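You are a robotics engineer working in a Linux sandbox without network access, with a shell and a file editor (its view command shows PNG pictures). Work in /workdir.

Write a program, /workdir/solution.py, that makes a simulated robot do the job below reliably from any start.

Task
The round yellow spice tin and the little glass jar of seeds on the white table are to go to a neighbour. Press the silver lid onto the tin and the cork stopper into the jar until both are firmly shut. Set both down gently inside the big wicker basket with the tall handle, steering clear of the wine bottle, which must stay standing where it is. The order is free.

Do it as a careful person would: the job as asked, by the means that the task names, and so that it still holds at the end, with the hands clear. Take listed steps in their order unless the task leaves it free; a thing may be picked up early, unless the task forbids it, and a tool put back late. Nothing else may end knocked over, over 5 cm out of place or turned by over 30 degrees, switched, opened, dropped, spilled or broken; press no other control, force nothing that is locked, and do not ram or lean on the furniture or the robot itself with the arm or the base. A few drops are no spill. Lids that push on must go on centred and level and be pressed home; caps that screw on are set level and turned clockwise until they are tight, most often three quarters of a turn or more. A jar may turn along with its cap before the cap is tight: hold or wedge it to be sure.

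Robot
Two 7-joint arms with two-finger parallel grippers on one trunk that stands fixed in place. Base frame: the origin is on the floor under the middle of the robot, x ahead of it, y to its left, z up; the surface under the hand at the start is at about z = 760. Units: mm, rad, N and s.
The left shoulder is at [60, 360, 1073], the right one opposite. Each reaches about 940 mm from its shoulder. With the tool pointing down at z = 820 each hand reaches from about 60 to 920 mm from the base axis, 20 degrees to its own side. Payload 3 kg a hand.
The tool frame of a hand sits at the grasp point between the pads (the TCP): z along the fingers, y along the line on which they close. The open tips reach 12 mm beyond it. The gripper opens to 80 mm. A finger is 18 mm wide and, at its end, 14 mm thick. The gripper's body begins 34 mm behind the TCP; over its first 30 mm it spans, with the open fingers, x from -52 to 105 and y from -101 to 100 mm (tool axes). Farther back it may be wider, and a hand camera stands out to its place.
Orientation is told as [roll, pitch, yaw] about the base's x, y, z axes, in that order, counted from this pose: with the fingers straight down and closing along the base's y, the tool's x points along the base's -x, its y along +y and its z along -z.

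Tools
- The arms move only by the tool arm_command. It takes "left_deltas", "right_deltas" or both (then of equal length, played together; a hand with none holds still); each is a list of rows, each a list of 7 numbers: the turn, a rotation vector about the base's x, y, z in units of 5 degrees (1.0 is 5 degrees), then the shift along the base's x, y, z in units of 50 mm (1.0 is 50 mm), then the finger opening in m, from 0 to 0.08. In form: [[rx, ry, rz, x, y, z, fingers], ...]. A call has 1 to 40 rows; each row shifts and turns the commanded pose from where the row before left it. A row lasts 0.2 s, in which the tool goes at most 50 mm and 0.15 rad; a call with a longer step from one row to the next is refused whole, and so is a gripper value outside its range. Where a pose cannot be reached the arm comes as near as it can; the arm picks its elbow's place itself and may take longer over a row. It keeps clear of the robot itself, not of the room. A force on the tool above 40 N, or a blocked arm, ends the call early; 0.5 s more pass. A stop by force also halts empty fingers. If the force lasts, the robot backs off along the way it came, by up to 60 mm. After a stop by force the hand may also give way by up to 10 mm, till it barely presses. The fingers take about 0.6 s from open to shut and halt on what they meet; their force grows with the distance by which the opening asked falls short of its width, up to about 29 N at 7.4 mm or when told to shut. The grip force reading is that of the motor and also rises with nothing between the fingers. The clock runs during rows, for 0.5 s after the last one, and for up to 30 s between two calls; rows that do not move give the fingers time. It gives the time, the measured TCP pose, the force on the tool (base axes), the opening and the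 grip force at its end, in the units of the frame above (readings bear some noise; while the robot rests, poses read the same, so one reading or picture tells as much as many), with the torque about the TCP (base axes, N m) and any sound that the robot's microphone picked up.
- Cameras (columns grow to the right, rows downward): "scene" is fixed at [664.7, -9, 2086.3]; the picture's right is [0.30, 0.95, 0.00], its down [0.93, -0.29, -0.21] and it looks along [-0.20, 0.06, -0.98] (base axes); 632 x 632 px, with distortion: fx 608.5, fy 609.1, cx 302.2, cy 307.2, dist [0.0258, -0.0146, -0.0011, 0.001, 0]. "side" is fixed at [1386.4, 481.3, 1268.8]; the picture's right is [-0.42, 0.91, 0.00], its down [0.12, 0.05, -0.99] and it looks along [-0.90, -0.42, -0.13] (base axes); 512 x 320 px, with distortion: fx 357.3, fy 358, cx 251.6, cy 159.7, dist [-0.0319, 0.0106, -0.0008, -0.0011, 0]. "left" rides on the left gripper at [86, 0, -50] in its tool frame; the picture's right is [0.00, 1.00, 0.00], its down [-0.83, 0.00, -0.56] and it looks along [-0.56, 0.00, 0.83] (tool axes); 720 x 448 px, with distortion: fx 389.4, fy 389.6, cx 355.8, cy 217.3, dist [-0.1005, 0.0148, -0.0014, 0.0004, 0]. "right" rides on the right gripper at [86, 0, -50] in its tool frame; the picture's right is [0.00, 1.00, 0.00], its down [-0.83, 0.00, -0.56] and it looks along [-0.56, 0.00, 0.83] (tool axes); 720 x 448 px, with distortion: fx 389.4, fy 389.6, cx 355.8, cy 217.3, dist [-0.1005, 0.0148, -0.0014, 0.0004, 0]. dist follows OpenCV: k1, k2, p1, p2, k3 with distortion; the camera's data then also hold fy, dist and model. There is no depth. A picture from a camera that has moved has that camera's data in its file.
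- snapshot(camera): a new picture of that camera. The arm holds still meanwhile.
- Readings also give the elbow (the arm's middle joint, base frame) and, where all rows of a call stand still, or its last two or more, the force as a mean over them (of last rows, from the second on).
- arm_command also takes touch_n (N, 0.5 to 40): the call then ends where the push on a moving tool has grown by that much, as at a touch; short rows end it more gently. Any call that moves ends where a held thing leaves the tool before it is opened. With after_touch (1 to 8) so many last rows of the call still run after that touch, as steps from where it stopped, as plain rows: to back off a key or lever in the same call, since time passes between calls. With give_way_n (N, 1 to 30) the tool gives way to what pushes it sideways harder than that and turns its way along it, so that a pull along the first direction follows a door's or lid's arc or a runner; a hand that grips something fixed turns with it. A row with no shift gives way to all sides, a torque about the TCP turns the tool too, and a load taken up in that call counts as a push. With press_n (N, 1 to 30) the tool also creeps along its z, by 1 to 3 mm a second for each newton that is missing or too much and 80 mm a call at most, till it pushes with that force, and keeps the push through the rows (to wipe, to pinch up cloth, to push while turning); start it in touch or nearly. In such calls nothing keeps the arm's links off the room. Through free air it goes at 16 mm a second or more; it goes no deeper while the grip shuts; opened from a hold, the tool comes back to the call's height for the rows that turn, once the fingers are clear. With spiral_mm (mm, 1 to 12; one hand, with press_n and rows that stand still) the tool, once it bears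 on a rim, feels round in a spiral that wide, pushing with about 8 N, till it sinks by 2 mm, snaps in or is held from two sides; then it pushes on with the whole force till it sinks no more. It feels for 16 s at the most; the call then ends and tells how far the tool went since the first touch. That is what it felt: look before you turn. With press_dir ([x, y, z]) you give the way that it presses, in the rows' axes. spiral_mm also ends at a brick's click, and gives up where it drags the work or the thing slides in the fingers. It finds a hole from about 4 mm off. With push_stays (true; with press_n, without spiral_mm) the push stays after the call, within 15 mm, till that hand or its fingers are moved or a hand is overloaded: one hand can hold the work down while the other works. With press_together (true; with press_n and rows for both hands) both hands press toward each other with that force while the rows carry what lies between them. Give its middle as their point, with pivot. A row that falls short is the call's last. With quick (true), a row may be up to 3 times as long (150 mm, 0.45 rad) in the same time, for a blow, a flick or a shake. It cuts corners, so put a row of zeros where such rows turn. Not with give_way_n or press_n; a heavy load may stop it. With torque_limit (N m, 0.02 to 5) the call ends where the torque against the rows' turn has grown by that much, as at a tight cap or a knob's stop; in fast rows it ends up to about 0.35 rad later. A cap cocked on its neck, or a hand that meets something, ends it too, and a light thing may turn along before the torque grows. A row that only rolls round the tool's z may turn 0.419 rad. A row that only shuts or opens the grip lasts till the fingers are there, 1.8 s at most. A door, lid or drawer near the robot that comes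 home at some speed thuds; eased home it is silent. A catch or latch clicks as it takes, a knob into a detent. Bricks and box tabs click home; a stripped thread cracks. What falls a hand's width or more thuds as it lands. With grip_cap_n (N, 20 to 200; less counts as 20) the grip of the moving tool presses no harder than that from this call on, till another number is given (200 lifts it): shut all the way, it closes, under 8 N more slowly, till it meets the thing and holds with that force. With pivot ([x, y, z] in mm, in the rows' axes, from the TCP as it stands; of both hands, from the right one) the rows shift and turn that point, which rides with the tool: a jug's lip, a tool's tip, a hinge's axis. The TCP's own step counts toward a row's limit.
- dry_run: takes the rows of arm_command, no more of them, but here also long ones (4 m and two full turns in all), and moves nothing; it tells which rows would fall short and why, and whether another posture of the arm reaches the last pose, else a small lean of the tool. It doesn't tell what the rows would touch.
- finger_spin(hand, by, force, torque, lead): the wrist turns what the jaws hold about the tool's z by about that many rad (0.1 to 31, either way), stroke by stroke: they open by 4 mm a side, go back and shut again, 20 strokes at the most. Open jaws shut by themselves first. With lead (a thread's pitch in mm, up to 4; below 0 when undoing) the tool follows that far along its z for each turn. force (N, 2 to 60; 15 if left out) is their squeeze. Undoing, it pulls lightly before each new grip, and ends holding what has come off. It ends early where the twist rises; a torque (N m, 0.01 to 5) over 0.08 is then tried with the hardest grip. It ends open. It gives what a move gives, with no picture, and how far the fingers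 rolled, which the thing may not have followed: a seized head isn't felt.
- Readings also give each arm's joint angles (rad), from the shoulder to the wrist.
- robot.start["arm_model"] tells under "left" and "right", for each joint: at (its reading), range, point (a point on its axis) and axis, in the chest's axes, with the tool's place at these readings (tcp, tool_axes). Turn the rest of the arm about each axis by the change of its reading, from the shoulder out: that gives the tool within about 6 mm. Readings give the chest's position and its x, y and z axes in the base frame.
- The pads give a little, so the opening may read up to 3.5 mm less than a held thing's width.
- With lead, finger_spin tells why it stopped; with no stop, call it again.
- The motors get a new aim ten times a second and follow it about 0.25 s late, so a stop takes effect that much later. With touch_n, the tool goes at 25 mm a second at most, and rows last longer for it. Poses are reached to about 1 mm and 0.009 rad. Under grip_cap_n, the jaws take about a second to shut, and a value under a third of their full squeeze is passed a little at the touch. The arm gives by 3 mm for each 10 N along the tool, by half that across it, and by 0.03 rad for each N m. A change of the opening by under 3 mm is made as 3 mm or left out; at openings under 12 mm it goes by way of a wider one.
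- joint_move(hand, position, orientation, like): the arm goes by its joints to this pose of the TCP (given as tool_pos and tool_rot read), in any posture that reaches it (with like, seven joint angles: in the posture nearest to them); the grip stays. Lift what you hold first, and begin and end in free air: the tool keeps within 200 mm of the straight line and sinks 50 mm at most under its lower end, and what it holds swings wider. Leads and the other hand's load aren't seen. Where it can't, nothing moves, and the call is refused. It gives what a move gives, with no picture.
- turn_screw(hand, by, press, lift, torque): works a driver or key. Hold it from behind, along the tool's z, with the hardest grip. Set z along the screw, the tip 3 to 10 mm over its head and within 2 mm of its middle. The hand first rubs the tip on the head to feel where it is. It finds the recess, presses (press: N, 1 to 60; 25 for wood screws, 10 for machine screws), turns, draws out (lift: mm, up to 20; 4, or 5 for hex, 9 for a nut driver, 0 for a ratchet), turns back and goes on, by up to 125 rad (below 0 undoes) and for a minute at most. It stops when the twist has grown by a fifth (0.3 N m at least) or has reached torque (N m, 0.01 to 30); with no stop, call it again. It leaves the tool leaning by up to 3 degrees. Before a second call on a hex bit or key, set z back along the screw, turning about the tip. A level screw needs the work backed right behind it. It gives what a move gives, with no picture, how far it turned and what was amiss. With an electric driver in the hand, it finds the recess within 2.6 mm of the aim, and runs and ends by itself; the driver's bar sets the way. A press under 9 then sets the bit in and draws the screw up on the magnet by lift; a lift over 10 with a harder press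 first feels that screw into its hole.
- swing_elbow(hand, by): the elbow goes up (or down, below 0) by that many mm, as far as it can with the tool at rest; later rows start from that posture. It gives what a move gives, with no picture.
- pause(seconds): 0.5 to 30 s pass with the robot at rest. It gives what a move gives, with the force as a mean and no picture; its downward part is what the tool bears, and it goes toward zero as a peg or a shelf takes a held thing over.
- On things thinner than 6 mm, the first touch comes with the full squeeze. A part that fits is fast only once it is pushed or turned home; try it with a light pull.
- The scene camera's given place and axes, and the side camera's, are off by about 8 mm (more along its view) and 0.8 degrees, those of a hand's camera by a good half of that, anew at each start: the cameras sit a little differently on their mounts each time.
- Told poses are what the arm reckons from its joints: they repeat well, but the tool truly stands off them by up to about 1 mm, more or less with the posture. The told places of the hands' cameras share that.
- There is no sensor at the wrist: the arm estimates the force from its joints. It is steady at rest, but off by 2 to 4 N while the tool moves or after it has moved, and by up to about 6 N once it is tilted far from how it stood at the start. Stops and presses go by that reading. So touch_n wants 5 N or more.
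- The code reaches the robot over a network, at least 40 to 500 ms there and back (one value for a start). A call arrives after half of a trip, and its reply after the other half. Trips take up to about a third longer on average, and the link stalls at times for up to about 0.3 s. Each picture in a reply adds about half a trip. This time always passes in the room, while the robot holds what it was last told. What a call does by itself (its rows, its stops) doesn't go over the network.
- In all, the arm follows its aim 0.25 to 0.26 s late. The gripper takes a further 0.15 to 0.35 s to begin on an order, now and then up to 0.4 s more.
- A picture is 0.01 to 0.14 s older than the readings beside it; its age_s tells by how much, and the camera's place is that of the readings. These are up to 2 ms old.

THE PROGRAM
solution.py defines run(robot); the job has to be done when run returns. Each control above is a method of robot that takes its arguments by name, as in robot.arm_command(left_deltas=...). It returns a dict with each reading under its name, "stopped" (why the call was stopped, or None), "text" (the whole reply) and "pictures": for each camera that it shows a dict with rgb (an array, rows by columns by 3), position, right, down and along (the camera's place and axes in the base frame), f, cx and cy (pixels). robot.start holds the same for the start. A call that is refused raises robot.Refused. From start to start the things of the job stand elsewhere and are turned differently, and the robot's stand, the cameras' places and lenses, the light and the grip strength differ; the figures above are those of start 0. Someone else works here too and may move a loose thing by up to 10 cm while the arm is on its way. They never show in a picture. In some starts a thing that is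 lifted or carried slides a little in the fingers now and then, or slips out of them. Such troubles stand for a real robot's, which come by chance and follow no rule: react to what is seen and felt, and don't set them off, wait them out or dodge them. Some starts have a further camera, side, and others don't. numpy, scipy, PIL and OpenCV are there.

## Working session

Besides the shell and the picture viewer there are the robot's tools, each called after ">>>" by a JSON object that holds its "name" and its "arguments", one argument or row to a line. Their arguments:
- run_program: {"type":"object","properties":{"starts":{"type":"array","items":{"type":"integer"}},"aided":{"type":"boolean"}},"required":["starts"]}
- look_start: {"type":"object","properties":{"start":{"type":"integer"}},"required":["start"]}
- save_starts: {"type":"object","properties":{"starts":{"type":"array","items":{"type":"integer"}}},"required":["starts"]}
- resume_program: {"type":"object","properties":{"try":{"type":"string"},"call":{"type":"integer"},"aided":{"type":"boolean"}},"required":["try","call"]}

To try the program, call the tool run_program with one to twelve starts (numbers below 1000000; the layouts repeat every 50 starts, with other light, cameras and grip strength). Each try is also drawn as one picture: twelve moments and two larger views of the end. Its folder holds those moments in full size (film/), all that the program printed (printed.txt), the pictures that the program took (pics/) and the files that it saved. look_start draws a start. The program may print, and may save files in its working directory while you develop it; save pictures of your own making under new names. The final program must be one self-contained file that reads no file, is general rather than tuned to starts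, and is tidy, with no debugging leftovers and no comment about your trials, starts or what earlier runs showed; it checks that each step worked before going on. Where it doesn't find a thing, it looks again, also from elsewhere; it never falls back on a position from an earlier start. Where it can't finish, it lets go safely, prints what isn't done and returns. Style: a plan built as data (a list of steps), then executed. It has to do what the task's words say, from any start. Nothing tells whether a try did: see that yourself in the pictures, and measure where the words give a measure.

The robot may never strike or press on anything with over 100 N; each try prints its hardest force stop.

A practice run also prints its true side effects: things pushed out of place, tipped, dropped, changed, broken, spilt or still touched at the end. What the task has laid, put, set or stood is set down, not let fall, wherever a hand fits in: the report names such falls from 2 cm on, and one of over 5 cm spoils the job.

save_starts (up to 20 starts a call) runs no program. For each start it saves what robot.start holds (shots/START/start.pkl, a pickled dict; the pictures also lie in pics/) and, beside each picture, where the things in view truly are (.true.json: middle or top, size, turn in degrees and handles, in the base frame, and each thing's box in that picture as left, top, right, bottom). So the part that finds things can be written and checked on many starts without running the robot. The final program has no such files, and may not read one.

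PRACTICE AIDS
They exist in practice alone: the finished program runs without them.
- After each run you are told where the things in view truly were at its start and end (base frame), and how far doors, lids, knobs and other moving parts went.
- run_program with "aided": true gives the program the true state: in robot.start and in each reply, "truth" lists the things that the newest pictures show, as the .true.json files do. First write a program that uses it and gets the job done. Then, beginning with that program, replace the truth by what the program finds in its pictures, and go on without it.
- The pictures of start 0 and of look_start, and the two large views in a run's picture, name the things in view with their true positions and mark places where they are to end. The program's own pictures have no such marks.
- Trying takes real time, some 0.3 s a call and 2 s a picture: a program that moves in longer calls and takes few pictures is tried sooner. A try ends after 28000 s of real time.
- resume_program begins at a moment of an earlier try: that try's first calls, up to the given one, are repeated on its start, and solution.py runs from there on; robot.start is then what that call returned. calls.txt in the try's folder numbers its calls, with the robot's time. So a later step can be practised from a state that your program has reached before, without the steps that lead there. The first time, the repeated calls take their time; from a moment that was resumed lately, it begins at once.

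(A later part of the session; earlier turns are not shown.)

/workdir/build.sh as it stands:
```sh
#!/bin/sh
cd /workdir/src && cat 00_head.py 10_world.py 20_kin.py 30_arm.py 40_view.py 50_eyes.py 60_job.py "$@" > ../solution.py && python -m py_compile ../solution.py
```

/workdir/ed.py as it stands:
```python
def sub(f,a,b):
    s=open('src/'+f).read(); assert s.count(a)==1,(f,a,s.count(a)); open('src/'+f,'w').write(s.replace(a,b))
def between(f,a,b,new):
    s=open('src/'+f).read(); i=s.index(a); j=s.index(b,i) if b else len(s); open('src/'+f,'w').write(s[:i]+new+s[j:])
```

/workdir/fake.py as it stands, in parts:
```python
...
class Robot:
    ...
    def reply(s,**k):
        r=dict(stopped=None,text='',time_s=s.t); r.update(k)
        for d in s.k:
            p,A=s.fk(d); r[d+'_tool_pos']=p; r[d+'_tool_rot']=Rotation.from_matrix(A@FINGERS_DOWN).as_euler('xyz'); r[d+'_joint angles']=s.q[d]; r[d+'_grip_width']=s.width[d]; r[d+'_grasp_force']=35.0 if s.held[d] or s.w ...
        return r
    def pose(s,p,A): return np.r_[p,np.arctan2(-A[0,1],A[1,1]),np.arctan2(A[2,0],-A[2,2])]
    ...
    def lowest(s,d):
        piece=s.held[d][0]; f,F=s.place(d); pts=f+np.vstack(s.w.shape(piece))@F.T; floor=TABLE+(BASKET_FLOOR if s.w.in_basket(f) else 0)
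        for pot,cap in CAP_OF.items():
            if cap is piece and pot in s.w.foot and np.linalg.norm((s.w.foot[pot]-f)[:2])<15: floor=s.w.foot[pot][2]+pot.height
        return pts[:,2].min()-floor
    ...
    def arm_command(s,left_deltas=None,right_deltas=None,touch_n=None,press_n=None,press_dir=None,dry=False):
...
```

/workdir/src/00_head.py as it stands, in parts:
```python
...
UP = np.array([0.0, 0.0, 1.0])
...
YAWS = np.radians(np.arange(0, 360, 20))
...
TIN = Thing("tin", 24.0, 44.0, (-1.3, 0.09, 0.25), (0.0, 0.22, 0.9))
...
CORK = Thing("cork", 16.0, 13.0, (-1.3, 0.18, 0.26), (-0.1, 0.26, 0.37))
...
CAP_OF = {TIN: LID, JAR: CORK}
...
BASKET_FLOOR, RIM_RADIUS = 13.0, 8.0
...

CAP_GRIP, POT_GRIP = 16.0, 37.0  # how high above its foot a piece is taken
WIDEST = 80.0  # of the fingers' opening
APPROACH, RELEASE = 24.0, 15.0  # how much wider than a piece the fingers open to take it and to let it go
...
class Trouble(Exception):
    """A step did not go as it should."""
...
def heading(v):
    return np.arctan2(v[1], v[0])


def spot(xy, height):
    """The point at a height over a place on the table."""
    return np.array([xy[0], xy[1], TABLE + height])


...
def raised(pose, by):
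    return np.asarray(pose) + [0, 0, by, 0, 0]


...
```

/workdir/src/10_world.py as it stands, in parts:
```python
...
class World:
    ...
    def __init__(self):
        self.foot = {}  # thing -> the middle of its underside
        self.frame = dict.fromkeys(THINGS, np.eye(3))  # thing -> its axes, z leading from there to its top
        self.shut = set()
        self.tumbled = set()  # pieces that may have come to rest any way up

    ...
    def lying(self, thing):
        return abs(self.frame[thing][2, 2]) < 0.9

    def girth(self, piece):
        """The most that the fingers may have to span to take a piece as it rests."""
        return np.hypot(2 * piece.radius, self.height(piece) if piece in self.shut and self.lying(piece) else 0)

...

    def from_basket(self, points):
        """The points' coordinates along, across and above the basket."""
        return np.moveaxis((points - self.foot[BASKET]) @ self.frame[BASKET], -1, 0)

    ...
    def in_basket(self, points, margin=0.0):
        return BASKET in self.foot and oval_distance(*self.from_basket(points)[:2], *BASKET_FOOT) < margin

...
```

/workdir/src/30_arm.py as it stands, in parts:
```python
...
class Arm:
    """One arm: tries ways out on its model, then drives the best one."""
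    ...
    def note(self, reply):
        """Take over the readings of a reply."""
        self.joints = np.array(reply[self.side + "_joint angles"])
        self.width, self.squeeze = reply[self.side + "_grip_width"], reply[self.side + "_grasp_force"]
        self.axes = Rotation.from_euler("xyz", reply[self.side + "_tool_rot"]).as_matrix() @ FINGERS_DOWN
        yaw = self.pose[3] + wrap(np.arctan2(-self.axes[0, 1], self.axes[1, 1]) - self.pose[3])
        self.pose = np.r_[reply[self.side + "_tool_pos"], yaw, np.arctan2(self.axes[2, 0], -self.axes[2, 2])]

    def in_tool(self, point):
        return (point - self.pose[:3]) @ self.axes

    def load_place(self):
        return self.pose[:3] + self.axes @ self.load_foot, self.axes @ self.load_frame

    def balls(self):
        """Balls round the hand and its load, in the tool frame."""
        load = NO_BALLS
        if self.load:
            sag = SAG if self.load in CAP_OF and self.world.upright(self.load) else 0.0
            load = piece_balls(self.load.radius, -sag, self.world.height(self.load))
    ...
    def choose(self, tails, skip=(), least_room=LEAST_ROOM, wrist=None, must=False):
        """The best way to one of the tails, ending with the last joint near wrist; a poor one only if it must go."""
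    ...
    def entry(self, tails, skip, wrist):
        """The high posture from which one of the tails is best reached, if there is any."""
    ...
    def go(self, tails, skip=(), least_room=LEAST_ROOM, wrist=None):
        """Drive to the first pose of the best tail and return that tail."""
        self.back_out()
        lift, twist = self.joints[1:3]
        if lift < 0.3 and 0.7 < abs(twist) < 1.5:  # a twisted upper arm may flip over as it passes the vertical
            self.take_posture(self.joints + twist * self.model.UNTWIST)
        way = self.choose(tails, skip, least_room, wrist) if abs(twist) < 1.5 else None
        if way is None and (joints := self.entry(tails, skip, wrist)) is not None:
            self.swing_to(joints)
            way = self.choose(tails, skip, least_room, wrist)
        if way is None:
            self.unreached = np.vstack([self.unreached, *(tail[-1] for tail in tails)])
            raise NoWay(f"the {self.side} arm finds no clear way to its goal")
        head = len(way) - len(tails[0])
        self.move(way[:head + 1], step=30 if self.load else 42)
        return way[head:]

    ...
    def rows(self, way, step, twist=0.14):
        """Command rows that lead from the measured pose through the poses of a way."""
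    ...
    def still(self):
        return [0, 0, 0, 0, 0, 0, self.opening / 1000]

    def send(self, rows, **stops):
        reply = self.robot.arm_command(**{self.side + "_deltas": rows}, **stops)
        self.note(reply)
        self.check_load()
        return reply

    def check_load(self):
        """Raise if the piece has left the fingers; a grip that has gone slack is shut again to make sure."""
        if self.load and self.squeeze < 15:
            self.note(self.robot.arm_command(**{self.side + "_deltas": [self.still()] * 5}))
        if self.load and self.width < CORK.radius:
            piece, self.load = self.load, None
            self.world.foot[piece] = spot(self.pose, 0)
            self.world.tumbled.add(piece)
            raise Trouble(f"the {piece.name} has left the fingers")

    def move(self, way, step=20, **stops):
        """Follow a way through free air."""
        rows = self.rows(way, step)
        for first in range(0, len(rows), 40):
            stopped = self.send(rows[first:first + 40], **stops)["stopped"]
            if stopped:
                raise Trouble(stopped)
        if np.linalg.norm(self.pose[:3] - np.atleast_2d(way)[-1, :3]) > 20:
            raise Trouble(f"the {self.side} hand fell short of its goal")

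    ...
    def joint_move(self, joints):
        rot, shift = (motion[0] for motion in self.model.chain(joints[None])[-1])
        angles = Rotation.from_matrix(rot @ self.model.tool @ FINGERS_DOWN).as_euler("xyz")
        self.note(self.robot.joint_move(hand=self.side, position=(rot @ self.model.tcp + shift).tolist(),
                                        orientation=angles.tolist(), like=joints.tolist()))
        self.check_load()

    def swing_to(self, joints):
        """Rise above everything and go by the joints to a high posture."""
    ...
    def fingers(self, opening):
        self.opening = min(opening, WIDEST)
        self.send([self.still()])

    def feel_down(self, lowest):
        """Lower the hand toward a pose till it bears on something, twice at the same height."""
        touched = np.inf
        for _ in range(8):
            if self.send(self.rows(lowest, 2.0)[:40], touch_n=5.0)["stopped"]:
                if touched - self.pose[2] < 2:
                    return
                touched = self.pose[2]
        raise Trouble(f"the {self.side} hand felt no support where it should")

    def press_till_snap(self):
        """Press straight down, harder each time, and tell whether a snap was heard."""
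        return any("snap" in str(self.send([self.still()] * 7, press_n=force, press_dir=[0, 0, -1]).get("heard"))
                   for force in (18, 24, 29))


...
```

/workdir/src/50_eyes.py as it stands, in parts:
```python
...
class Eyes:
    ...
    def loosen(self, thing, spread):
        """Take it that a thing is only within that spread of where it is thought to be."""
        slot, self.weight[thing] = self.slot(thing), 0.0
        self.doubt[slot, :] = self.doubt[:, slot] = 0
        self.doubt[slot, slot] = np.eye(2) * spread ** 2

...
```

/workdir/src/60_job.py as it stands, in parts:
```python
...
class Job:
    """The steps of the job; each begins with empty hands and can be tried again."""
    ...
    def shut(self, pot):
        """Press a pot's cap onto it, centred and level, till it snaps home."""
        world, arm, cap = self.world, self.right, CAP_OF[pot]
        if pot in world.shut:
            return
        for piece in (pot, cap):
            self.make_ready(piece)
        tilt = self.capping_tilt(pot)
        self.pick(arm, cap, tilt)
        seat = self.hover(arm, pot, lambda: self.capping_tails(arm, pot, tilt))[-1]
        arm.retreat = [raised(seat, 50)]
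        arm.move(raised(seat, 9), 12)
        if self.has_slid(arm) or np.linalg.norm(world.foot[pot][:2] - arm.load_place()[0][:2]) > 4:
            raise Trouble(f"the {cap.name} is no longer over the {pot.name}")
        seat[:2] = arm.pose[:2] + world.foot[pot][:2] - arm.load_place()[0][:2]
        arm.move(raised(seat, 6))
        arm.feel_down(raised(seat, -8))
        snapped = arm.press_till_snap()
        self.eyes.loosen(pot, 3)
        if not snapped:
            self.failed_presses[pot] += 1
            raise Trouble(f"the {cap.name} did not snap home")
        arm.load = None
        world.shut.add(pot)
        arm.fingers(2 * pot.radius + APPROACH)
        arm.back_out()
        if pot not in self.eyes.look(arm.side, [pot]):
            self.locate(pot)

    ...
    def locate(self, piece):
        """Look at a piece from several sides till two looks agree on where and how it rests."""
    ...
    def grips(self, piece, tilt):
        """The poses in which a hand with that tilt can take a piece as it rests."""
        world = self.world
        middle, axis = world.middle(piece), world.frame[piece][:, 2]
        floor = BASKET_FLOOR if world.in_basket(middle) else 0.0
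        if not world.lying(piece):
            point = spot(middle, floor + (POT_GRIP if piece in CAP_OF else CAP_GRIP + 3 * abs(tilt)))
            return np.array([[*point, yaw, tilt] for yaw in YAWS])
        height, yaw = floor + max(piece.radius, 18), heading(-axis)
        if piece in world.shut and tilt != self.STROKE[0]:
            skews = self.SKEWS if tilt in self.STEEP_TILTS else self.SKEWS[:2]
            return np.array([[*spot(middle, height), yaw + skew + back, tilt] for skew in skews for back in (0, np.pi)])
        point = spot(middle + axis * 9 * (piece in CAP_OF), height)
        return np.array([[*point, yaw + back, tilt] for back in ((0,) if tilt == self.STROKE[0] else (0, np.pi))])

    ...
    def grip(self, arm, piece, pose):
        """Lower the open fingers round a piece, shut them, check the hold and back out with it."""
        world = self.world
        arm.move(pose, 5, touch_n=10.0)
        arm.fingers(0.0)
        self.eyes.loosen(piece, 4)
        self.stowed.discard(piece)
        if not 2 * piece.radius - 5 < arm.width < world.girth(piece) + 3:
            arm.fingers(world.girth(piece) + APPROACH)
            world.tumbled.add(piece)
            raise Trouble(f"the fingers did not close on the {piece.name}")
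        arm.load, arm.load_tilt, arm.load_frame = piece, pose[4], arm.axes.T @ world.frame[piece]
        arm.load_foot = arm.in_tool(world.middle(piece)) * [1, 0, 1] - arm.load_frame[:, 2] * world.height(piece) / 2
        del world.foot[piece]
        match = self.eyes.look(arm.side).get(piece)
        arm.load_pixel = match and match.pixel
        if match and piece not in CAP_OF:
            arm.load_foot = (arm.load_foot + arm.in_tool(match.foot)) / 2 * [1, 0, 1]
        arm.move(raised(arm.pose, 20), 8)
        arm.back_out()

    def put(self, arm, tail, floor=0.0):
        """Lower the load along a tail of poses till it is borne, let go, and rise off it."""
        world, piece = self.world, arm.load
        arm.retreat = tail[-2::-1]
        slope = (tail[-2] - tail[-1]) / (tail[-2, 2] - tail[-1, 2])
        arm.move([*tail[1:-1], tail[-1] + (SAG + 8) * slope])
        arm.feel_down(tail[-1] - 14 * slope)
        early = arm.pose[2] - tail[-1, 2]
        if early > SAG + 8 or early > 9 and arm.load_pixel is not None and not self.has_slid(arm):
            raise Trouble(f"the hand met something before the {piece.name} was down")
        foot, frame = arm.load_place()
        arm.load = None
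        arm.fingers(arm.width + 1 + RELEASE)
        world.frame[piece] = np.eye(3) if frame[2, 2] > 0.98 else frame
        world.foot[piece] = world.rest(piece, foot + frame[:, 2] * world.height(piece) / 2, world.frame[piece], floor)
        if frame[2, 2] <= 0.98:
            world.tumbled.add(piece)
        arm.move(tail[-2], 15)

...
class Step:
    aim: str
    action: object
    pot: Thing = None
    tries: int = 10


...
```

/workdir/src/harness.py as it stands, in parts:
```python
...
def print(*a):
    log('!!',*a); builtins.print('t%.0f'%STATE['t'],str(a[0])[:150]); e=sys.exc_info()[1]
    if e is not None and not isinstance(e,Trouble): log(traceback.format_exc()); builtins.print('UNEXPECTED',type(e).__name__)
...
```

```bash
cd /workdir && cat src/40_view.py src/50_eyes.py
```

```text
# ---------------------------------------------------------------- finding shapes in a picture

@dataclass
class Match:
    """A shape fitted to the edges in a picture."""
    foot: np.ndarray
    frame: np.ndarray
    middle: np.ndarray  # of the outline
    pixel: np.ndarray  # where that lies in the picture
    support: float  # the share of the visible outline that lies on an edge
    visible: float  # the share of the outline that is in view
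    on_white: float  # the share of it that has the table's white beside it
    beside: np.ndarray  # the usual tone beside it
    size: float  # how large it looks, as a share of how large it should at its height
    score: float = 0.0


def doubled(normals):
    """Directions with their angles doubled, so that opposite ones agree."""
    return np.c_[normals[:, 0] ** 2 - normals[:, 1] ** 2, 2 * normals[:, 0] * normals[:, 1]]


class View:
    """One picture and where it was taken from."""

    def __init__(self, picture, camera, mount):
        self.picture, self.camera, self.mount = picture, camera, mount
        self.told_axes = np.array([picture[name] for name in ("right", "down", "along")], float)
        self.remount()
        rgb = np.log(cv2.GaussianBlur(picture["rgb"].astype(np.float32), (0, 0), 0.7) + 16)
        tones = rgb @ np.float32([[1 / 3, 1, 0], [1 / 3, -1, 1], [1 / 3, 0, -1]])
        self.open = np.zeros(rgb.shape[:2], np.uint8)
        self.open[3:-3, 3:-3] = 1
        pixels = self.project(grid(np.arange(380, 860, 6), np.arange(-430, 330, 6), TABLE))
        table = self.sample(tones, pixels[self.shows(pixels)])
        pale = table[(np.abs(table[:, 1] - 0.04) < 0.14) & (np.abs(table[:, 2] - 0.02) < 0.12) & (table[:, 0] > 4.5)]
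        self.set_tones(tones - (np.median(pale, 0) if len(pale) > 50 else np.float32([5.3, 0.04, 0.02])), 0.02)

    def set_tones(self, tones, faint):
        dx, dy = (cv2.Sobel(tones, -1, *way, scale=1 / 8) for way in ((1, 0), (0, 1)))
        xx, yy, xy = (dx * dx).sum(2), (dy * dy).sum(2), (dx * dy).sum(2)
        self.grain = np.dstack([xx - yy, 2 * xy]) / (xx + yy + faint ** 2)[..., None]  # edge directions, doubled
        self.tones, self.blurred = tones, {}

    def wicker(self):
        """The same view, showing only how much each pixel is coloured like wicker."""
        _, red, yellow = np.moveaxis(self.tones, 2, 0)
        share = np.clip(np.minimum(yellow - 0.75 * red - 0.04, red - 0.04) / 0.12, 0, 1)
        share = cv2.morphologyEx(cv2.medianBlur(share, 3), cv2.MORPH_CLOSE, np.ones((7, 7)))
        view = copy.copy(self)
        view.set_tones(np.dstack([cv2.GaussianBlur(share, (0, 0), 1.2) ** 2] * 3), 0.1)
        return view

    def remount(self):
        """Apply the camera's error of place and turn, which is given in its own axes."""
        self.position = self.picture["position"] + self.mount[:3] @ self.told_axes
        self.axes = turn(self.mount[3:]).T @ self.told_axes

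    def project(self, points):
        seen = (points - self.position) @ self.axes.T
        depth = np.maximum(seen[..., 2], 1.0)
        x, y = np.clip(seen[..., 0] / depth, -1.6, 1.6), np.clip(seen[..., 1] / depth, -1.6, 1.6)
        k1, k2, p1, p2, k3 = self.picture.get("dist", np.zeros(5))
        r = x * x + y * y
        gain = 1 + r * (k1 + r * (k2 + r * k3))
        x, y = x * gain + 2 * p1 * x * y + p2 * (r + 2 * x * x), y * gain + p1 * (r + 2 * y * y) + 2 * p2 * x * y
        return np.stack([self.picture["cx"] + self.picture["f"] * x,
                         self.picture["cy"] + self.picture.get("fy", self.picture["f"]) * y], -1)

    def depth(self, points):
        return (points - self.position) @ self.axes[2]

    def scale(self, point):
        """Pixels to the mm at a point."""
        return self.picture["f"] / max(self.depth(point), 40.0)

    @staticmethod
    def sample(image, pixels):
        flat = pixels.reshape(-1, 2).astype(np.float32)
        padded = np.resize(flat, (len(flat) // 1000 + 1, 1000, 2))
        values = cv2.remap(image, padded, None, cv2.INTER_LINEAR).reshape(-1, *image.shape[2:])
        return values[:len(flat)].reshape(pixels.shape[:-1] + image.shape[2:])

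    def shows(self, pixels):
        return self.sample(self.open, pixels) > 0

    def is_white(self, pixels):
        """Whether the pixels show the table, in light or shade."""
        lightness, red, yellow = np.moveaxis(self.sample(self.tones, pixels), -1, 0)
        tint = np.maximum(np.abs(red), np.abs(yellow))
        return (lightness > -0.9) & (tint < 0.05 - 0.22 * np.minimum(lightness, -0.3))

    def hide(self, points, margin=1):
        """Leave out the part of the picture that a convex body covers."""
        ahead = points[self.depth(points) > 10]
        if len(ahead):
            hull = cv2.convexHull(self.project(ahead).round().astype(np.int32))
            cv2.polylines(cv2.fillConvexPoly(self.open, hull, 0), [hull], True, 0, 2 * margin)
            self.blurred = {}

    def outline(self, shape, foot, frame, count):
        """Points along the silhouette of a shape and their outward normals in the picture."""
        clouds = [foot + part @ frame.T for part in shape]
        flats = [self.project(cloud).astype(np.float32) for cloud in clouds]
        hulls = [cv2.convexHull(flat, returnPoints=False)[:, 0] for flat in flats]
        step = sum(cv2.arcLength(flat[hull], True) for flat, hull in zip(flats, hulls)) / count + 1e-6
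        front = np.argmin([np.linalg.norm(cloud.mean(0) - self.position) for cloud in clouds])
        points, normals = [], []
        for i, (cloud, flat, hull) in enumerate(zip(clouds, flats, hulls)):
            sides = flat[np.roll(hull, -1)] - flat[hull]
            ends = np.r_[0, np.cumsum(np.linalg.norm(sides, axis=1) + 1e-6)]
            share, side = np.modf(np.interp(np.arange(0, ends[-1], step), ends, np.arange(len(ends))))
            side = side.astype(int) % len(hull)
            on = cloud[hull[side]] + share[:, None] * (cloud[np.roll(hull, -1)[side]] - cloud[hull[side]])
            free = [i == front or cv2.pointPolygonTest(flats[front][hulls[front]], tuple(pixel), False) < 0
                    for pixel in self.project(on)]
            points.append(on[free])
            normals.append(unit(sides[side][free] @ [[0, -1], [1, 0]] + 1e-9))
        return np.vstack(points), np.vstack(normals)

    def share_shown(self, shape, foot, frame):
        if self.depth(foot + np.vstack(shape) @ frame.T).min() < 20:
            return 0.0
        return self.shows(self.project(self.outline(shape, foot, frame, 44)[0])).mean()

    def scan(self, shape, foot, frame, reach, step):
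        """How well the silhouette lies on edges at each place of a square grid round foot: places, scores."""
        points, normals = self.outline(shape, foot, frame, 44)
        ticks = np.arange(-np.ceil(reach / step), np.ceil(reach / step) + 1) * step
        shifts = grid(ticks, ticks)
        blur = max(round(0.45 * step * self.scale(foot)), 1)
        if blur not in self.blurred:
            gain = self.open[..., None] * np.float32(blur ** 0.5)
            self.blurred[blur] = cv2.GaussianBlur(self.grain, (0, 0), blur) * gain
        grain = self.sample(self.blurred[blur], self.project(points + shifts[:, :, None]))
        return foot + shifts, (grain * doubled(normals)).sum(3).mean(2)

    def peaks(self, shape, middle, frame, reach, step):
        """The places within reach of a point, at its height, where the silhouette lies on edges: (score, place)."""
        tiles = int(np.ceil(reach / (20 * step)))
        ticks, corners = (2 * np.arange(tiles) + 1 - tiles) * reach / tiles, np.array([-1, 0, 1]) * reach / tiles
        found = []
        for foot in middle + grid(ticks, ticks).reshape(-1, 3):
            probes = foot + np.vstack([grid(corners, corners).reshape(-1, 3), shape[0][::8] @ frame.T])
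            if self.shows(self.project(probes)).any() and self.depth(probes).min() > 20:
                places, scores = self.scan(shape, foot, frame, reach / tiles, step)
                tops = (scores == ndimage.maximum_filter(scores, 7)) & (scores > 0.08)
                found += zip(scores[tops], places[tops])
        return sorted(found, key=lambda peak: -peak[0])

    def fit(self, shape, foot, frame, reach, turns=(0, 0, 0)):
        """Draw a shape onto the edges within reach of it, with that spread of its turns; it keeps its height."""
        start, start_frame, scale = foot, frame, self.scale(foot)
        motion, freedom = np.zeros(6), np.r_[[min(20 / scale, 20)] * 3, turns]
        for span in np.maximum(reach * scale * np.array([1, 1, 0.7, 0.5, 0.35, 0.25, 0.25]), [3, 3, 2.5, 2.5, 2, 2, 2]):
            points, normals = self.outline(shape, foot, frame, 120)
            pixels = self.project(points)
            offsets, strength = self.edges(pixels, normals, span)
            nudges = [*np.eye(3)[:, None], *(np.cross(axis, points - foot) / 100 for axis in np.eye(3))]
            jac = np.stack([((self.project(points + n) - pixels) * normals).sum(1) for n in nudges], 1)
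            jac *= [1, 1, 1, 100, 100, 100] * freedom
            step = np.zeros(6)
            for trust in span * np.array([1, 0.6, 0.4, 0.3]) + 0.3:
                weight = strength / (1 + ((offsets - jac @ step) / trust) ** 2) ** 2 / 8
                step = np.linalg.solve((jac.T * weight) @ jac + np.eye(6), (jac.T * weight) @ offsets - motion)
            motion += step
            foot, frame = start + (motion * freedom)[:3], turn((motion * freedom)[3:]) @ start_frame
        points, normals = self.outline(shape, foot, frame, 120)
        pixels = self.project(points)
        shown, strength = self.shows(pixels), self.edges(pixels, normals, 1.5 + 0.3 * scale)[1]
        outside = pixels + (2 + 3 * scale) * normals
        count, ray = max(shown.sum(), 1), points.mean(0) - self.position
        size = 1 + (start[2] - foot[2]) / min(ray[2], -1.0)
        return Match(foot + (size - 1) * ray, frame, self.position + size * ray, pixels.mean(0), strength.sum() / count,
                     shown.mean(), (self.is_white(outside) & shown).sum() / count,
                     np.median(self.sample(self.tones, outside), 0), size)

    def edges(self, pixels, normals, span):
        """The offset along each normal to the clearest edge that runs across it, and how clear that is (0 to 1)."""
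        ticks = np.arange(-np.ceil(2 * span) - 1, np.ceil(2 * span) + 2) / 2
        lines = pixels[:, None] + ticks[:, None] * normals[:, None]
        tangents = normals[:, None, ::-1] * [1, -1]
        tones = np.mean([self.sample(self.tones, lines + k * tangents) for k in (-1.5, 0, 1.5)], 0)
        slope = np.pad(np.linalg.norm(tones[:, 2:] - tones[:, :-2], axis=2), ((0, 0), (1, 1)), mode="edge")
        peak = (slope[:, 1:-1] > slope[:, :-2]) & (slope[:, 1:-1] > slope[:, 2:])
        best = (peak * np.sqrt(slope[:, 1:-1]) * (1 - 0.5 * (ticks[1:-1] / ticks[-1]) ** 2)).argmax(1) + 1
        before, top, after = (slope[np.arange(len(pixels)), best + k] for k in (-1, 0, 1))
        offsets = ticks[best] + np.clip(0.25 * (after - before) / (2 * top - before - after + 1e-9), -0.5, 0.5)
        found = pixels + offsets[:, None] * normals
        clear = np.clip((self.sample(self.grain, found) * doubled(normals)).sum(1) * 1.5, 0, 1)
        return offsets, clear * peak.any(1) * self.shows(found) * self.shows(pixels)

    def tones_of(self, shape, foot, frame):
        """The median tone of each part of a shape; None where too little of it shows."""
        clouds = [foot + part @ frame.T for part in shape]
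        front = min(clouds, key=lambda cloud: np.linalg.norm(cloud.mean(0) - self.position))
        cover, tones = cv2.convexHull(self.project(front).astype(np.float32)), []
        for cloud in clouds:
            middle = cloud.mean(0)
            pixels = self.project(np.vstack([middle + (cloud[::5] - middle) * share for share in (0.3, 0.55, 0.8)]))
            uncovered = [cloud is front or cv2.pointPolygonTest(cover, tuple(pixel), True) < -2 for pixel in pixels]
            free = self.shows(pixels) & uncovered
            tones.append(np.median(self.sample(self.tones, pixels[free]), 0) if free.mean() > 0.2 else None)
        return tones


# ---------------------------------------------------------------- keeping track of things

class Eyes:
    """Keeps the world up to date from the cameras; a Kalman filter also learns how each sits on its mount."""

    CAMERAS = ("scene", "left", "right")
    MOUNT_SPREAD = [10, 10, 16, 0.011, 0.011, 0.011] + 2 * [3.5, 3.5, 8, 0.006, 0.006, 0.009]
    TABLE_MIDDLE, TABLE_REACH = (650.0, 0.0), 600.0

    def __init__(self, robot, world, arms):
        self.robot, self.world, self.arms = robot, world, arms
        self.mounts = np.zeros((3, 6))
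        self.doubt = np.diag(np.r_[self.MOUNT_SPREAD, np.full(2 * len(THINGS), 100)] ** 2)
        self.weight = dict.fromkeys(THINGS, 0.0)  # of the looks that have gone into each thing's frame
        self.known = set()  # things that a hand's camera has recognised

    def look(self, camera, wanted=()):
        """Take a picture, update the world from it and return what it shows: thing -> match."""
        world, view, seen = self.world, self.view(camera), {}
        missing = {thing for thing in wanted if thing not in world.foot}
        for arm in self.arms:
            if arm.load and arm.side == camera:
                seen.update(self.look_at_load(view, arm))
        for thing in sorted(world.foot, key=lambda thing: np.linalg.norm(world.middle(thing) - view.position)):
            stance = world.foot[thing], world.frame[thing]
            shown = view.share_shown(world.shape(thing), *stance)
            if shown > 0.3 and thing not in world.tumbled:
                reach = min(8 + 3 * np.sqrt(np.trace(self.expect(view, thing, world.middle(thing))[1])), 40)
                for match in self.matches(view, thing, [stance], reach, expected=thing in self.known)[:1]:
                    seen[thing] = self.record(view, thing, match)
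            if thing not in seen and (thing in wanted or shown > 0.75 and thing in PIECES):
                missing.add(thing)
            elif thing not in world.tumbled:
                self.hide(view, thing)
        for group in ([BASKET], [BOTTLE], PIECES):
            seen.update(self.search(view, [thing for thing in group if thing in missing]))
        if camera != "scene":
            self.known.update(thing for thing, match in seen.items() if match.score > 0.6)
        return seen

    def view(self, camera):
        """A new picture, with the robot and the basket's handle left out."""
        picture = self.robot.snapshot(camera=camera)["pictures"][camera]
        view = View(picture, camera, self.mounts[self.CAMERAS.index(camera)])
        for arm in self.arms:
            for cloud in arm.finger_blocks() if arm.side == camera else arm.bulk():
                view.hide(cloud)
        for cloud in self.world.handle() if BASKET in self.world.foot else ():
            view.hide(cloud)
        return view

    def hide(self, view, thing):
        """Leave a thing out of the picture; the basket stays, since pieces are seen against it."""
        for part in self.world.shape(thing) if thing is not BASKET else ():
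            view.hide(self.world.foot[thing] + part @ self.world.frame[thing].T, 3)

    def look_at_load(self, view, arm):
        """See how the piece in the fingers sits, and leave it out of the picture."""
        foot, frame = arm.load_place()
        matches = self.matches(view, arm.load, [(foot, frame)], 7, expected=True)
        for part in self.world.shape(arm.load):
            view.hide((matches[0].foot if matches else foot) + part @ frame.T, 4)
        return {arm.load: match for match in matches[:1]}

    def bare_table(self):
        """Points on the table round which the scene camera sees nothing but its white."""
        view, spots = self.view("scene"), grid(np.arange(400, 830, 35), np.arange(-480, 420, 35), TABLE).reshape(-1, 3)
        pixels = view.project(spots[:, None] + lathe((35, 0), (70, 0)))
        return spots[(view.shows(pixels) & view.is_white(pixels)).mean(1) > 0.97]

    # -- matching

    def matches(self, view, thing, stances, reach, count=2, expected=False):
        """The likely matches for a thing within reach of the stances (foot, frame), the best first."""
        shape, step = self.world.shape(thing), {BASKET: 12.0, BOTTLE: 6.0}.get(thing, 3.0)
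        view = view.wicker() if thing is BASKET else view
        peaks = [(*peak, frame) for foot, frame in stances
                 for peak in view.peaks(shape, foot, frame, reach, step)[:count]]
        matches = []
        for _, foot, frame in sorted(peaks, key=lambda peak: -peak[0])[:count + len(stances)]:
            turning = thing is BASKET or abs(frame[2, 2]) < 0.9
            matches.append(view.fit(shape, foot, frame, 1.2 * step, (0, 0, 0.15 * turning)))
            matches[-1].score = self.rate(view, thing, matches[-1], expected)
        return sorted((match for match in matches if match.score > 0.45), key=lambda match: -match.score)

    def rate(self, view, thing, match, expected):
        """How much a match looks like the thing, from 0 to 1; where it is expected, its outline is nearly enough."""
        world, shape = self.world, self.world.shape(thing)
        tones = view.tones_of(shape, match.foot, match.frame)
        in_view = min(match.visible / (0.35 if expected else 0.6), 1)
        score = match.support * in_view ** 2 / (1 + ((match.size - 1) / 0.12) ** 4)
        if thing is BASKET:
            return score * (tones[0] is not None and tones[0][0] > 0.4)
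        on_floor = (match.foot + np.vstack(shape) @ match.frame.T)[:, 2].min() > TABLE + BASKET_FLOOR / 2
        odd = [0.0 if tone is None else part.oddness(tone) for part, tone in zip(world.parts(thing), tones)]
        if thing in world.shut:
            odd[0] = min(odd[0], 0.4)  # the side of a pot may show only its label
            if on_floor and match.frame[2, 2] < 0.9:
                odd[1] = min(odd[1], 0.4)  # a lid on its edge mirrors the wicker
        if expected:
            return score / (1 + 0.1 * sum(odd))
        if on_floor != world.in_basket(match.foot, 0 if on_floor else 15):
            return 0.0
        contrasts = [np.linalg.norm((tone - match.beside) / [0.45, 0.08, 0.12]) for tone in tones if tone is not None]
        stands_out = max(contrasts, default=0.0) if on_floor else match.on_white / 0.7
        return score / (1 + sum(odd)) * (0.4 + 0.6 * min(stands_out, 1))

    def stances(self, thing, xy):
        """The ways (foot, frame) in which a thing may be resting at a place."""
        world, frames, floors = self.world, [self.world.frame[thing]], [0.0]
        if thing is BASKET:
            frames = [turn(UP * yaw) for yaw in np.arange(12) * np.pi / 12]
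        elif thing in world.tumbled:
            ends_differ = thing in CAP_OF  # a cap on its edge keeps the way it was thought to face
            yaws = heading(frames[0][:, 2]) + np.arange(-3, 9 if ends_differ else 3) * np.pi / 6
            frames = [np.eye(3), *(turn(UP * yaw) @ turn([0, np.pi / 2, 0]) for yaw in yaws)]
            frames += [FINGERS_DOWN] * ends_differ
        if thing in PIECES and world.in_basket(spot(xy, 0), 90 if thing in world.tumbled else 0):
            floors.append(BASKET_FLOOR)
        return [(world.rest(thing, xy, frame, floor), frame) for frame in frames for floor in floors]

    def candidates(self, view, thing):
        """Matches for a thing round its last place, or else all over the table, the best first."""
        world = self.world
        if thing in world.foot and thing not in PIECES:  # a half-hidden basket is easily misread
            matches = self.matches(view, thing, self.stances(thing, world.foot[thing]), 120)
            return [match for match in matches if match.score > 0.7]
        if thing in world.foot and thing in self.known:
            areas = [(world.middle(thing), 180 if thing in world.tumbled else 120, 3)]
        else:
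            areas = [(self.TABLE_MIDDLE, self.TABLE_REACH, 10)]
            areas += [(world.foot[BASKET], 130, 3)] if thing in world.tumbled else []
        matches = [match for xy, reach, count in areas
                   for match in self.matches(view, thing, self.stances(thing, xy), reach, count)]
        return sorted(matches, key=lambda match: -match.score)

    def search(self, view, things):
        """Look widely for things that are not where they were, giving each place to the one it suits best."""
        world = self.world
        unsettled = {*things, *world.tumbled}
        settled = [world.middle(piece) for piece in PIECES if piece in world.foot and piece not in unsettled]

        def clash(a, b):
            return np.linalg.norm((a - b)[:2]) < 35

        def options(thing):
            return [None] + [match for match in self.candidates(view, thing)
                             if thing is BASKET or not any(clash(match.middle, place) for place in settled)][:3]

        def worth(choice):
            taken = [match for match in choice if match]
            if any(clash(a.middle, b.middle) for a, b in itertools.combinations(taken, 2)):
                return -1
            return sum(match.score for match in taken)

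        best = max(itertools.product(*map(options, things)), key=worth)
        found = {thing: match for thing, match in zip(things, best) if match}
        for thing, match in found.items():
            world.foot.pop(thing, None)
            self.record(view, thing, match)
            self.hide(view, thing)
        return found

    # -- filtering

    @staticmethod
    def slot(thing):
        return slice(18 + 2 * THINGS.index(thing), 20 + 2 * THINGS.index(thing))

    def loosen(self, thing, spread):
        """Take it that a thing is only within that spread of where it is thought to be."""
        slot, self.weight[thing] = self.slot(thing), 0.0
        self.doubt[slot, :] = self.doubt[:, slot] = 0
        self.doubt[slot, slot] = np.eye(2) * spread ** 2

    def expect(self, view, thing, point, sureness=1.0):
        """How the place seen for a thing depends on the unknowns, and its covariance."""
        ray, first = point - view.position, 6 * self.CAMERAS.index(view.camera)
        flatten = np.c_[np.eye(2), -ray[:2] / min(ray[2], -1.0)]
        link = np.zeros((2, len(self.doubt)))
        link[:, first:first + 6] = -flatten @ np.r_[view.axes, np.cross(view.axes, ray)].T
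        link[:, self.slot(thing)] = np.eye(2)
        noise = np.hypot(0.6 + thing.height / 200, 0.4 / view.scale(point)) / sureness
        return link, link @ self.doubt @ link.T + noise ** 2 * flatten @ flatten.T

    def record(self, view, thing, match):
        """Work a match into the places of all things and the cameras' mounts."""
        world, sureness = self.world, min(match.support * match.visible + 0.1, 1) ** 3
        surprise = (match.foot - world.foot.get(thing, match.foot))[:2]
        link, spread = self.expect(view, thing, match.middle, sureness)
        if thing not in world.foot or surprise @ np.linalg.solve(spread, surprise) > 25:
            self.loosen(thing, 100)
            world.foot[thing], surprise = match.foot, np.zeros(2)
            link, spread = self.expect(view, thing, match.middle, sureness)
        self.weight[thing] += sureness ** 2
        swing = Rotation.from_matrix(match.frame @ world.frame[thing].T).as_rotvec()
        world.frame[thing] = turn(swing * sureness ** 2 / self.weight[thing]) @ world.frame[thing]
        gain = self.doubt @ link.T @ np.linalg.inv(spread)
        change = gain @ surprise
        self.doubt -= gain @ spread @ gain.T
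        self.mounts += change[:18].reshape(3, 6)
        for other in world.foot:
            world.foot[other] = world.foot[other] + np.r_[change[self.slot(other)], 0]
        view.remount()
        return match
```

```bash
cd /workdir && cat > /tmp/e3.py <<'EOF'
from ed import *
sub('00_head.py','CAP_GRIP, POT_GRIP = 16.0, 37.0  # how high above its foot a piece is taken','CAP_GRIP, POT_GRIP = 16.0, 32.5  # how high above its foot a piece is taken; pads on a lid\'s edge would prise it off')
sub('10_world.py','''        self.shut = set()
''','''        self.shut = set()  # pots with their caps on
        self.sprung = set()  # those of them whose caps have been heard to pop
''')
sub('10_world.py','''    def from_basket(self, points):''','''    def part_with_cap(self, pot):
        """Count a sprung cap as a piece of its own, which still lies on the pot unless that has tumbled."""
        cap = CAP_OF[pot]
        self.shut.discard(pot)
        self.sprung.discard(pot)
        self.foot[cap], self.frame[cap] = self.foot[pot] + UP * pot.height, np.eye(3)
        if pot in self.tumbled:
            self.tumbled.add(cap)

    def from_basket(self, points):''')
sub('30_arm.py','''        reply = self.robot.arm_command(**{self.side + "_deltas": rows}, **stops)
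        self.note(reply)
        self.check_load()
        return reply

    def check_load(self):
        """Raise if the piece has left the fingers; a grip that has gone slack is shut again to make sure."""
        if self.load and self.squeeze < 15:
''','''        self.heed(self.robot.arm_command(**{self.side + "_deltas": rows}, **stops))
        return self.stopped

    def heed(self, reply):
        """Take over a reply, and raise if the load has left the fingers or its cap has sprung."""
        sprung = self.load in self.world.sprung
        self.note(reply)
        if self.load and self.squeeze < 15:  # a grip that has gone slack is shut again to make sure
''') if False else None
between('30_arm.py','    def send(self','    def move(self','''    def send(self, rows, **stops):
        return self.heed(self.robot.arm_command(**{self.side + "_deltas": rows}, **stops))

    def heed(self, reply):
        """Take over a reply, and raise if the load has left the fingers or its cap has just sprung."""
        world, piece = self.world, self.load
        was_sprung = piece in world.sprung
        self.note(reply)
        if piece and self.squeeze < 15:  # a grip that has gone slack is shut again to make sure
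            self.note(self.robot.arm_command(**{self.side + "_deltas": [self.still()] * 5}))
        if piece and self.width < CORK.radius:
            self.load, world.foot[piece] = None, spot(self.pose, 0)
            world.tumbled.add(piece)
            raise Trouble(f"the {piece.name} has left the fingers")
        if piece in world.sprung and not was_sprung:
            raise Trouble(f"the {piece.name} has sprung open")
        return reply

''')
sub('30_arm.py','''        self.note(self.robot.joint_move(hand=self.side, position=(rot @ self.model.tcp + shift).tolist(),
                                        orientation=angles.tolist(), like=joints.tolist()))
        self.check_load()
''','''        self.heed(self.robot.joint_move(hand=self.side, position=(rot @ self.model.tcp + shift).tolist(),
                                        orientation=angles.tolist(), like=joints.tolist()))
''')
sub('30_arm.py','''np.arctan2(self.axes[2, 0], -self.axes[2, 2])]

''','''np.arctan2(self.axes[2, 0], -self.axes[2, 2])]
        self.listen(str(reply.get("heard")))

    def listen(self, sounds):
        """Put a pop or a snap, whichever came last, down to the pot that is in the hand or nearest to it."""
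        world, here = self.world, self.pose[:3]
        pot = min(CAP_OF, key=lambda pot: np.linalg.norm(world.foot.get(pot, here) - here))
        if sounds.rfind("pop") > sounds.rfind("snap") and pot in world.shut:
            world.sprung.add(pot)
        elif "snap" in sounds:
            world.sprung.discard(pot)

''')
between('30_arm.py','    def feel_down(self','    def press_till_snap','''    def feel_down(self, lowest):
        """Lower the hand toward a pose and tell whether it came to bear on something, twice at the same height."""
        touched = np.inf
        for _ in range(8):
            if self.send(self.rows(lowest, 2.0)[:40], touch_n=5.0)["stopped"]:
                if touched - self.pose[2] < 2:
                    return True
                touched = self.pose[2]
            elif self.pose[2] < lowest[2] + 2:
                break
        return False

''')
sub('60_job.py','''        if pot in world.shut:
            return
''','''        if pot in world.sprung:
            world.part_with_cap(pot)
            self.eyes.loosen(cap, 6)
        if pot in world.shut:
            return
''')
sub('60_job.py','''        arm.feel_down(raised(seat, -8))
        snapped = arm.press_till_snap()
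''','''        snapped = arm.feel_down(raised(seat, -8)) and arm.press_till_snap()
''')
sub('60_job.py','''        world = self.world
        if pot in world.tumbled or pot not in world.foot:
            self.locate(pot)
''','''        world = self.world
        self.shut(pot)
        if pot in world.tumbled or pot not in world.foot:
            self.locate(pot)
''')
sub('60_job.py','''        floor = BASKET_FLOOR if world.in_basket(middle) else 0.0
        if not world.lying(piece):
            point = spot(middle, floor + (POT_GRIP if piece in CAP_OF else CAP_GRIP + 3 * abs(tilt)))
            return np.array([[*point, yaw, tilt] for yaw in YAWS])
        height, yaw = floor + max(piece.radius, 18), heading(-axis)
''','''        if not world.lying(piece):
            height = POT_GRIP if piece in CAP_OF else CAP_GRIP + 3 * abs(tilt)
            return np.array([[*middle + UP * (height - world.height(piece) / 2), yaw, tilt] for yaw in YAWS])
        height, yaw = BASKET_FLOOR * world.in_basket(middle) + max(piece.radius, 18), heading(-axis)
''')
sub('60_job.py','''        if not 2 * piece.radius - 5 < arm.width < world.girth(piece) + 3:
            arm.fingers(world.girth(piece) + APPROACH)
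            world.tumbled.add(piece)
            raise Trouble(f"the fingers did not close on the {piece.name}")
''','''        if not 2 * piece.radius - 5 < arm.width < world.girth(piece) + 3:
            world.tumbled.add(piece)
        if piece in world.tumbled | world.sprung:
            arm.fingers(world.girth(piece) + APPROACH)
            raise Trouble(f"the fingers did not close cleanly on the {piece.name}")
''')
sub('60_job.py','''        arm.feel_down(tail[-1] - 14 * slope)
''','''        borne = arm.feel_down(tail[-1] - 14 * slope)
''')
sub('60_job.py','''        if frame[2, 2] <= 0.98:
''','''        if frame[2, 2] <= 0.98 or not borne:
''')
sub('60_job.py','    tries: int = 10','    tries: int = 16')
EOF
PYTHONPATH=. python /tmp/e3.py && ./build.sh harness.py && export OMP_NUM_THREADS=1 && python fake.py '[3]' && timeout 570 ./ff.sh 0 19
```

```text
3 0 ok  t152 cpu36 carries 4 high 27 room 9 (141, 'right', array([446., 305., 804.])) r20 r11 |  
0 0 ok  t139 cpu57 carries 4 high 18 room 15  r18 r16 |  
2 0 ok  t141 cpu38 carries 4 high 21 room 15  r18 r17 |  
4 0 ok  t190 cpu36 carries 5 high 24 room 15  r19 r16 |  
6 0 ok  t142 cpu37 carries 4 high 21 room 12  r20 r12 |  
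8 0 ok  t138 cpu18 carries 4 high 18 room 18  r25 r20 |  
10 0 ok  t144 cpu35 carries 4 high 21 room 15  r19 r17 |  
12 0 ok  t179 cpu61 carries 5 high 28 room 14  l16 l14 |  
14 0 ok  t139 cpu22 carries 4 high 15 room 19  r26 r18 |  
16 0 ok  t162 cpu45 carries 4 high 28 room 14  l19 l17 |  
18 0 ok  t143 cpu22 carries 4 high 21 room 19  r26 r21 |  
1 0 ok  t135 cpu23 carries 4 high 15 room 20  r27 r20 |  
3 0 ok  t152 cpu53 carries 4 high 27 room 9 (141, 'right', array([446., 305., 804.])) r20 r11 |  
5 0 ok  t149 cpu42 carries 4 high 18 room 18  r18 l15 |  
7 0 ok  t135 cpu17 carries 4 high 15 room 18  r26 r18 |  
9 0 ok  t135 cpu18 carries 4 high 16 room 18  r25 r18 |  
11 0 ok  t134 cpu17 carries 4 high 16 room 21  r26 r21 |  
13 0 ok  t154 cpu47 carries 4 high 27 room 18  l20 l17 |  
15 0 ok  t182 cpu54 carries 5 high 25 room 5 (101, 'left', array([ 715., -130.,  793.])) l22 l17 |  
17 0 ok  t143 cpu55 carries 4 high 18 room 15  l23 l15 |  
19 0 ok  t163 cpu45 carries 4 high 35 room 17  l21 l23 |  
```

```bash
cd /workdir && export OMP_NUM_THREADS=1 && python fake.py '[15]' v | sed -n '/> stow tin/,/> stow jar/p' | cut -c1-170
```

```text
 > stow tin
   > shut tin
   > plan_berth tin
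   BERTH left 21.6 [[510.81, 349.03, 1055.5, 5.33, -0.18], [581.48, 276.53, 805.5, 5.33, -0.18]]
   > bring tin left -0.18
     > pick right tin 0.0
       r [ 583.  -114.   871.     0.7   -0. ] [ 0.19  0.39  0.25  2.12 -0.16  0.65 -0.15] 
       r [ 768.   -234.    877.5     0.35   -0.  ] [ 0.08  0.75  0.12  1.47 -0.1   0.93 -0.12] 
       r [ 768.   -234.    836.5     0.35   -0.  ] [ 0.09  0.81  0.11  1.47 -0.11  0.86 -0.12] 
       r [ 768.   -234.    792.5     0.35   -0.  ] [ 0.09  0.9   0.1   1.45 -0.11  0.8  -0.11] 
       r [ 768.   -234.    792.5     0.35   -0.  ] [ 0.09  0.9   0.1   1.45 -0.11  0.8  -0.11] 
       r [ 768.   -234.    812.5     0.35   -0.  ] [ 0.09  0.86  0.11  1.46 -0.11  0.83 -0.11] tin
       r [ 768.   -234.    877.5     0.35   -0.  ] [ 0.08  0.75  0.12  1.47 -0.1   0.93 -0.12] tin
     > set_down right 0.0 
       r [ 715.  -130.   872.5    0.7   -0. ] [ 0.17  0.69  0.2   1.61 -0.17  0.87 -0.26] tin
       > put right 
         r [ 715.  -130.   822.5    0.7   -0. ] [ 0.18  0.77  0.19  1.6  -0.19  0.79 -0.25] tin
         r [ 715.  -130.   792.5    0.7   -0. ] [ 0.18  0.83  0.18  1.58 -0.19  0.75 -0.25] tin
         r [ 715.  -130.   792.5    0.7   -0. ] [ 0.18  0.83  0.18  1.58 -0.19  0.75 -0.25] tin
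         r [ 715.  -130.   792.5    0.7   -0. ] [ 0.18  0.83  0.18  1.58 -0.19  0.75 -0.25] 
         r [ 715.  -130.   872.5    0.7   -0. ] [ 0.17  0.69  0.2   1.61 -0.17  0.87 -0.26] 
   > pick left tin -0.18
     l [ 300.  680. 1280.    0.   -0.] [-0.93 -0.47  0.    2.01  0.    1.6  -0.93] 
     r [ 531.85 -194.32 1230.      0.7    -0.  ] [ 0.07 -0.2   0.24  1.88  0.05  1.46 -0.4 ] 
     r [ 300. -640. 1280.   -0.   -0.] [-0.86 -0.56  0.    2.08 -0.    1.62 -0.86] 
     l [ 700.5  -124.72  877.5    -0.35   -0.18] [ 0.21  1.14  0.79  1.08 -0.89  1.05  0.65] 
     l [ 707.49 -127.27  836.5    -0.35   -0.18] [ 0.25  1.23  0.76  1.   -0.9   1.02  0.64] 
     l [ 715.   -130.    792.5    -0.35   -0.18] [ 0.3   1.34  0.74  0.87 -0.91  1.    0.6 ] 
     l [ 715.   -130.    792.5    -0.35   -0.18] [ 0.3   1.34  0.74  0.87 -0.91  1.    0.6 ] 
     l [ 715.   -130.    812.5    -0.35   -0.18] [ 0.29  1.3   0.75  0.9  -0.91  1.02  0.61] tin
     l [ 700.5  -124.72  877.5    -0.35   -0.18] [ 0.21  1.14  0.79  1.08 -0.89  1.05  0.65] tin
   > line_up 
     l [ 579.63  -33.24 1230.      0.25   -0.18] [-0.11  0.38  1.02  1.37 -0.49  1.49  1.14] tin
     l [ 510.8   349.03 1230.     -0.96   -0.18] [-0.03 -0.41 -0.    2.12  0.16  1.34 -1.02] tin
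     l [ 510.81  349.03 1055.5    -0.96   -0.18] [-0.02 -0.32  0.    2.49  0.2   0.88 -1.1 ] tin
     l [ 510.81  349.03 1055.5    -0.96   -0.18] [-0.48 -0.35  0.44  2.48  0.38  0.92 -1.24] tin
     l [ 510.81  349.03 1055.5    -0.96   -0.18] [-0.92 -0.49  0.84  2.46  0.62  1.02 -1.41] tin
   > put left  13.0
     l [576.44 283.68 835.5   -0.96  -0.18] [-0.69  0.45  0.73  2.38 -0.46  0.34 -0.55] tin
     l [581.58 276.39 805.5   -0.96  -0.18] [-0.58  0.53  0.62  2.34 -0.53  0.29 -0.49] tin
     l [581.87 275.99 805.5   -0.96  -0.18] [-0.58  0.53  0.62  2.34 -0.53  0.29 -0.49] tin
     l [581.87 275.99 805.5   -0.96  -0.18] [-0.58  0.53  0.62  2.34 -0.53  0.29 -0.49] 
     l [573.93 287.25 850.5   -0.96  -0.18] [-0.75  0.41  0.8   2.4  -0.41  0.36 -0.59] 
   l [ 510.81  349.03 1055.5    -0.96   -0.18] [-1.05 -0.56  0.95  2.45  0.71  1.08 -1.48] 
 > stow jar
   > stow tin
     > shut tin
 > confirm jar
   > stow jar
```

```bash
cd /workdir && cat > /tmp/e4.py <<'EOF'
from ed import *
sub('30_arm.py','''        way = self.choose(tails, skip, least_room, wrist) if abs(twist) < 1.5 else None
        if way is None and (joints := self.entry(tails, skip, wrist)) is not None:
            self.swing_to(joints)
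            way''','''        ample = max(least_room, 0 if self.load else 16)  # an empty hand goes round rather than squeeze by
        way = self.choose(tails, skip, ample, wrist) if abs(twist) < 1.5 else None
        if way is None:
            if (joints := self.entry(tails, skip, wrist)) is not None:
                self.swing_to(joints)
            way''')
EOF
PYTHONPATH=. python /tmp/e4.py; cat > src/stage6.py <<'EOF'

# ================================================================ staged: caps left loose and a pop made up (development only)
FAKED=set(); POPPED=set(); _pts=Arm.press_till_snap; MODE={}
def pts(a):
    if a.load in FAKED: return _pts(a)
    FAKED.add(a.load); return True
Arm.press_till_snap=pts
_grip=Job.grip
def grip(j,arm,piece,pose):
    first=piece in j.world.shut and piece not in POPPED
    _grip(j,arm,piece,raised(pose,20 if first and piece is TIN and MODE['B'] else 0))
    if first:
        POPPED.add(piece); print('STAGED POP '+piece.name); r=dict(arm.robot.pause(seconds=.5)); r['heard']='pop'; arm.heed(r)
Job.grip=grip
_run0=_run
def _run(robot):
    MODE['B']=robot.start['right_tool_pos'][0]%2<1; print('mode B %s'%MODE['B']); _run0(robot)
EOF
./build.sh harness.py stage6.py; for r in 58 61 62 63 64 68 72; do head -1 runs/034_start$r/trace.txt | cut -c1-30; done
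```

```text
 t0.0 r [533.3, -315.3, 1366.1
 t0.0 r [431.1, -223.2, 1410.5
 t0.0 r [406.5, -264.6, 1400.0
 t0.0 r [561.7, -316.0, 1360.5
 t0.0 r [400.2, -273.9, 1383.7
 t0.0 r [435.8, -213.5, 1402.2
 t0.0 r [486.6, -360.5, 1353.8
```

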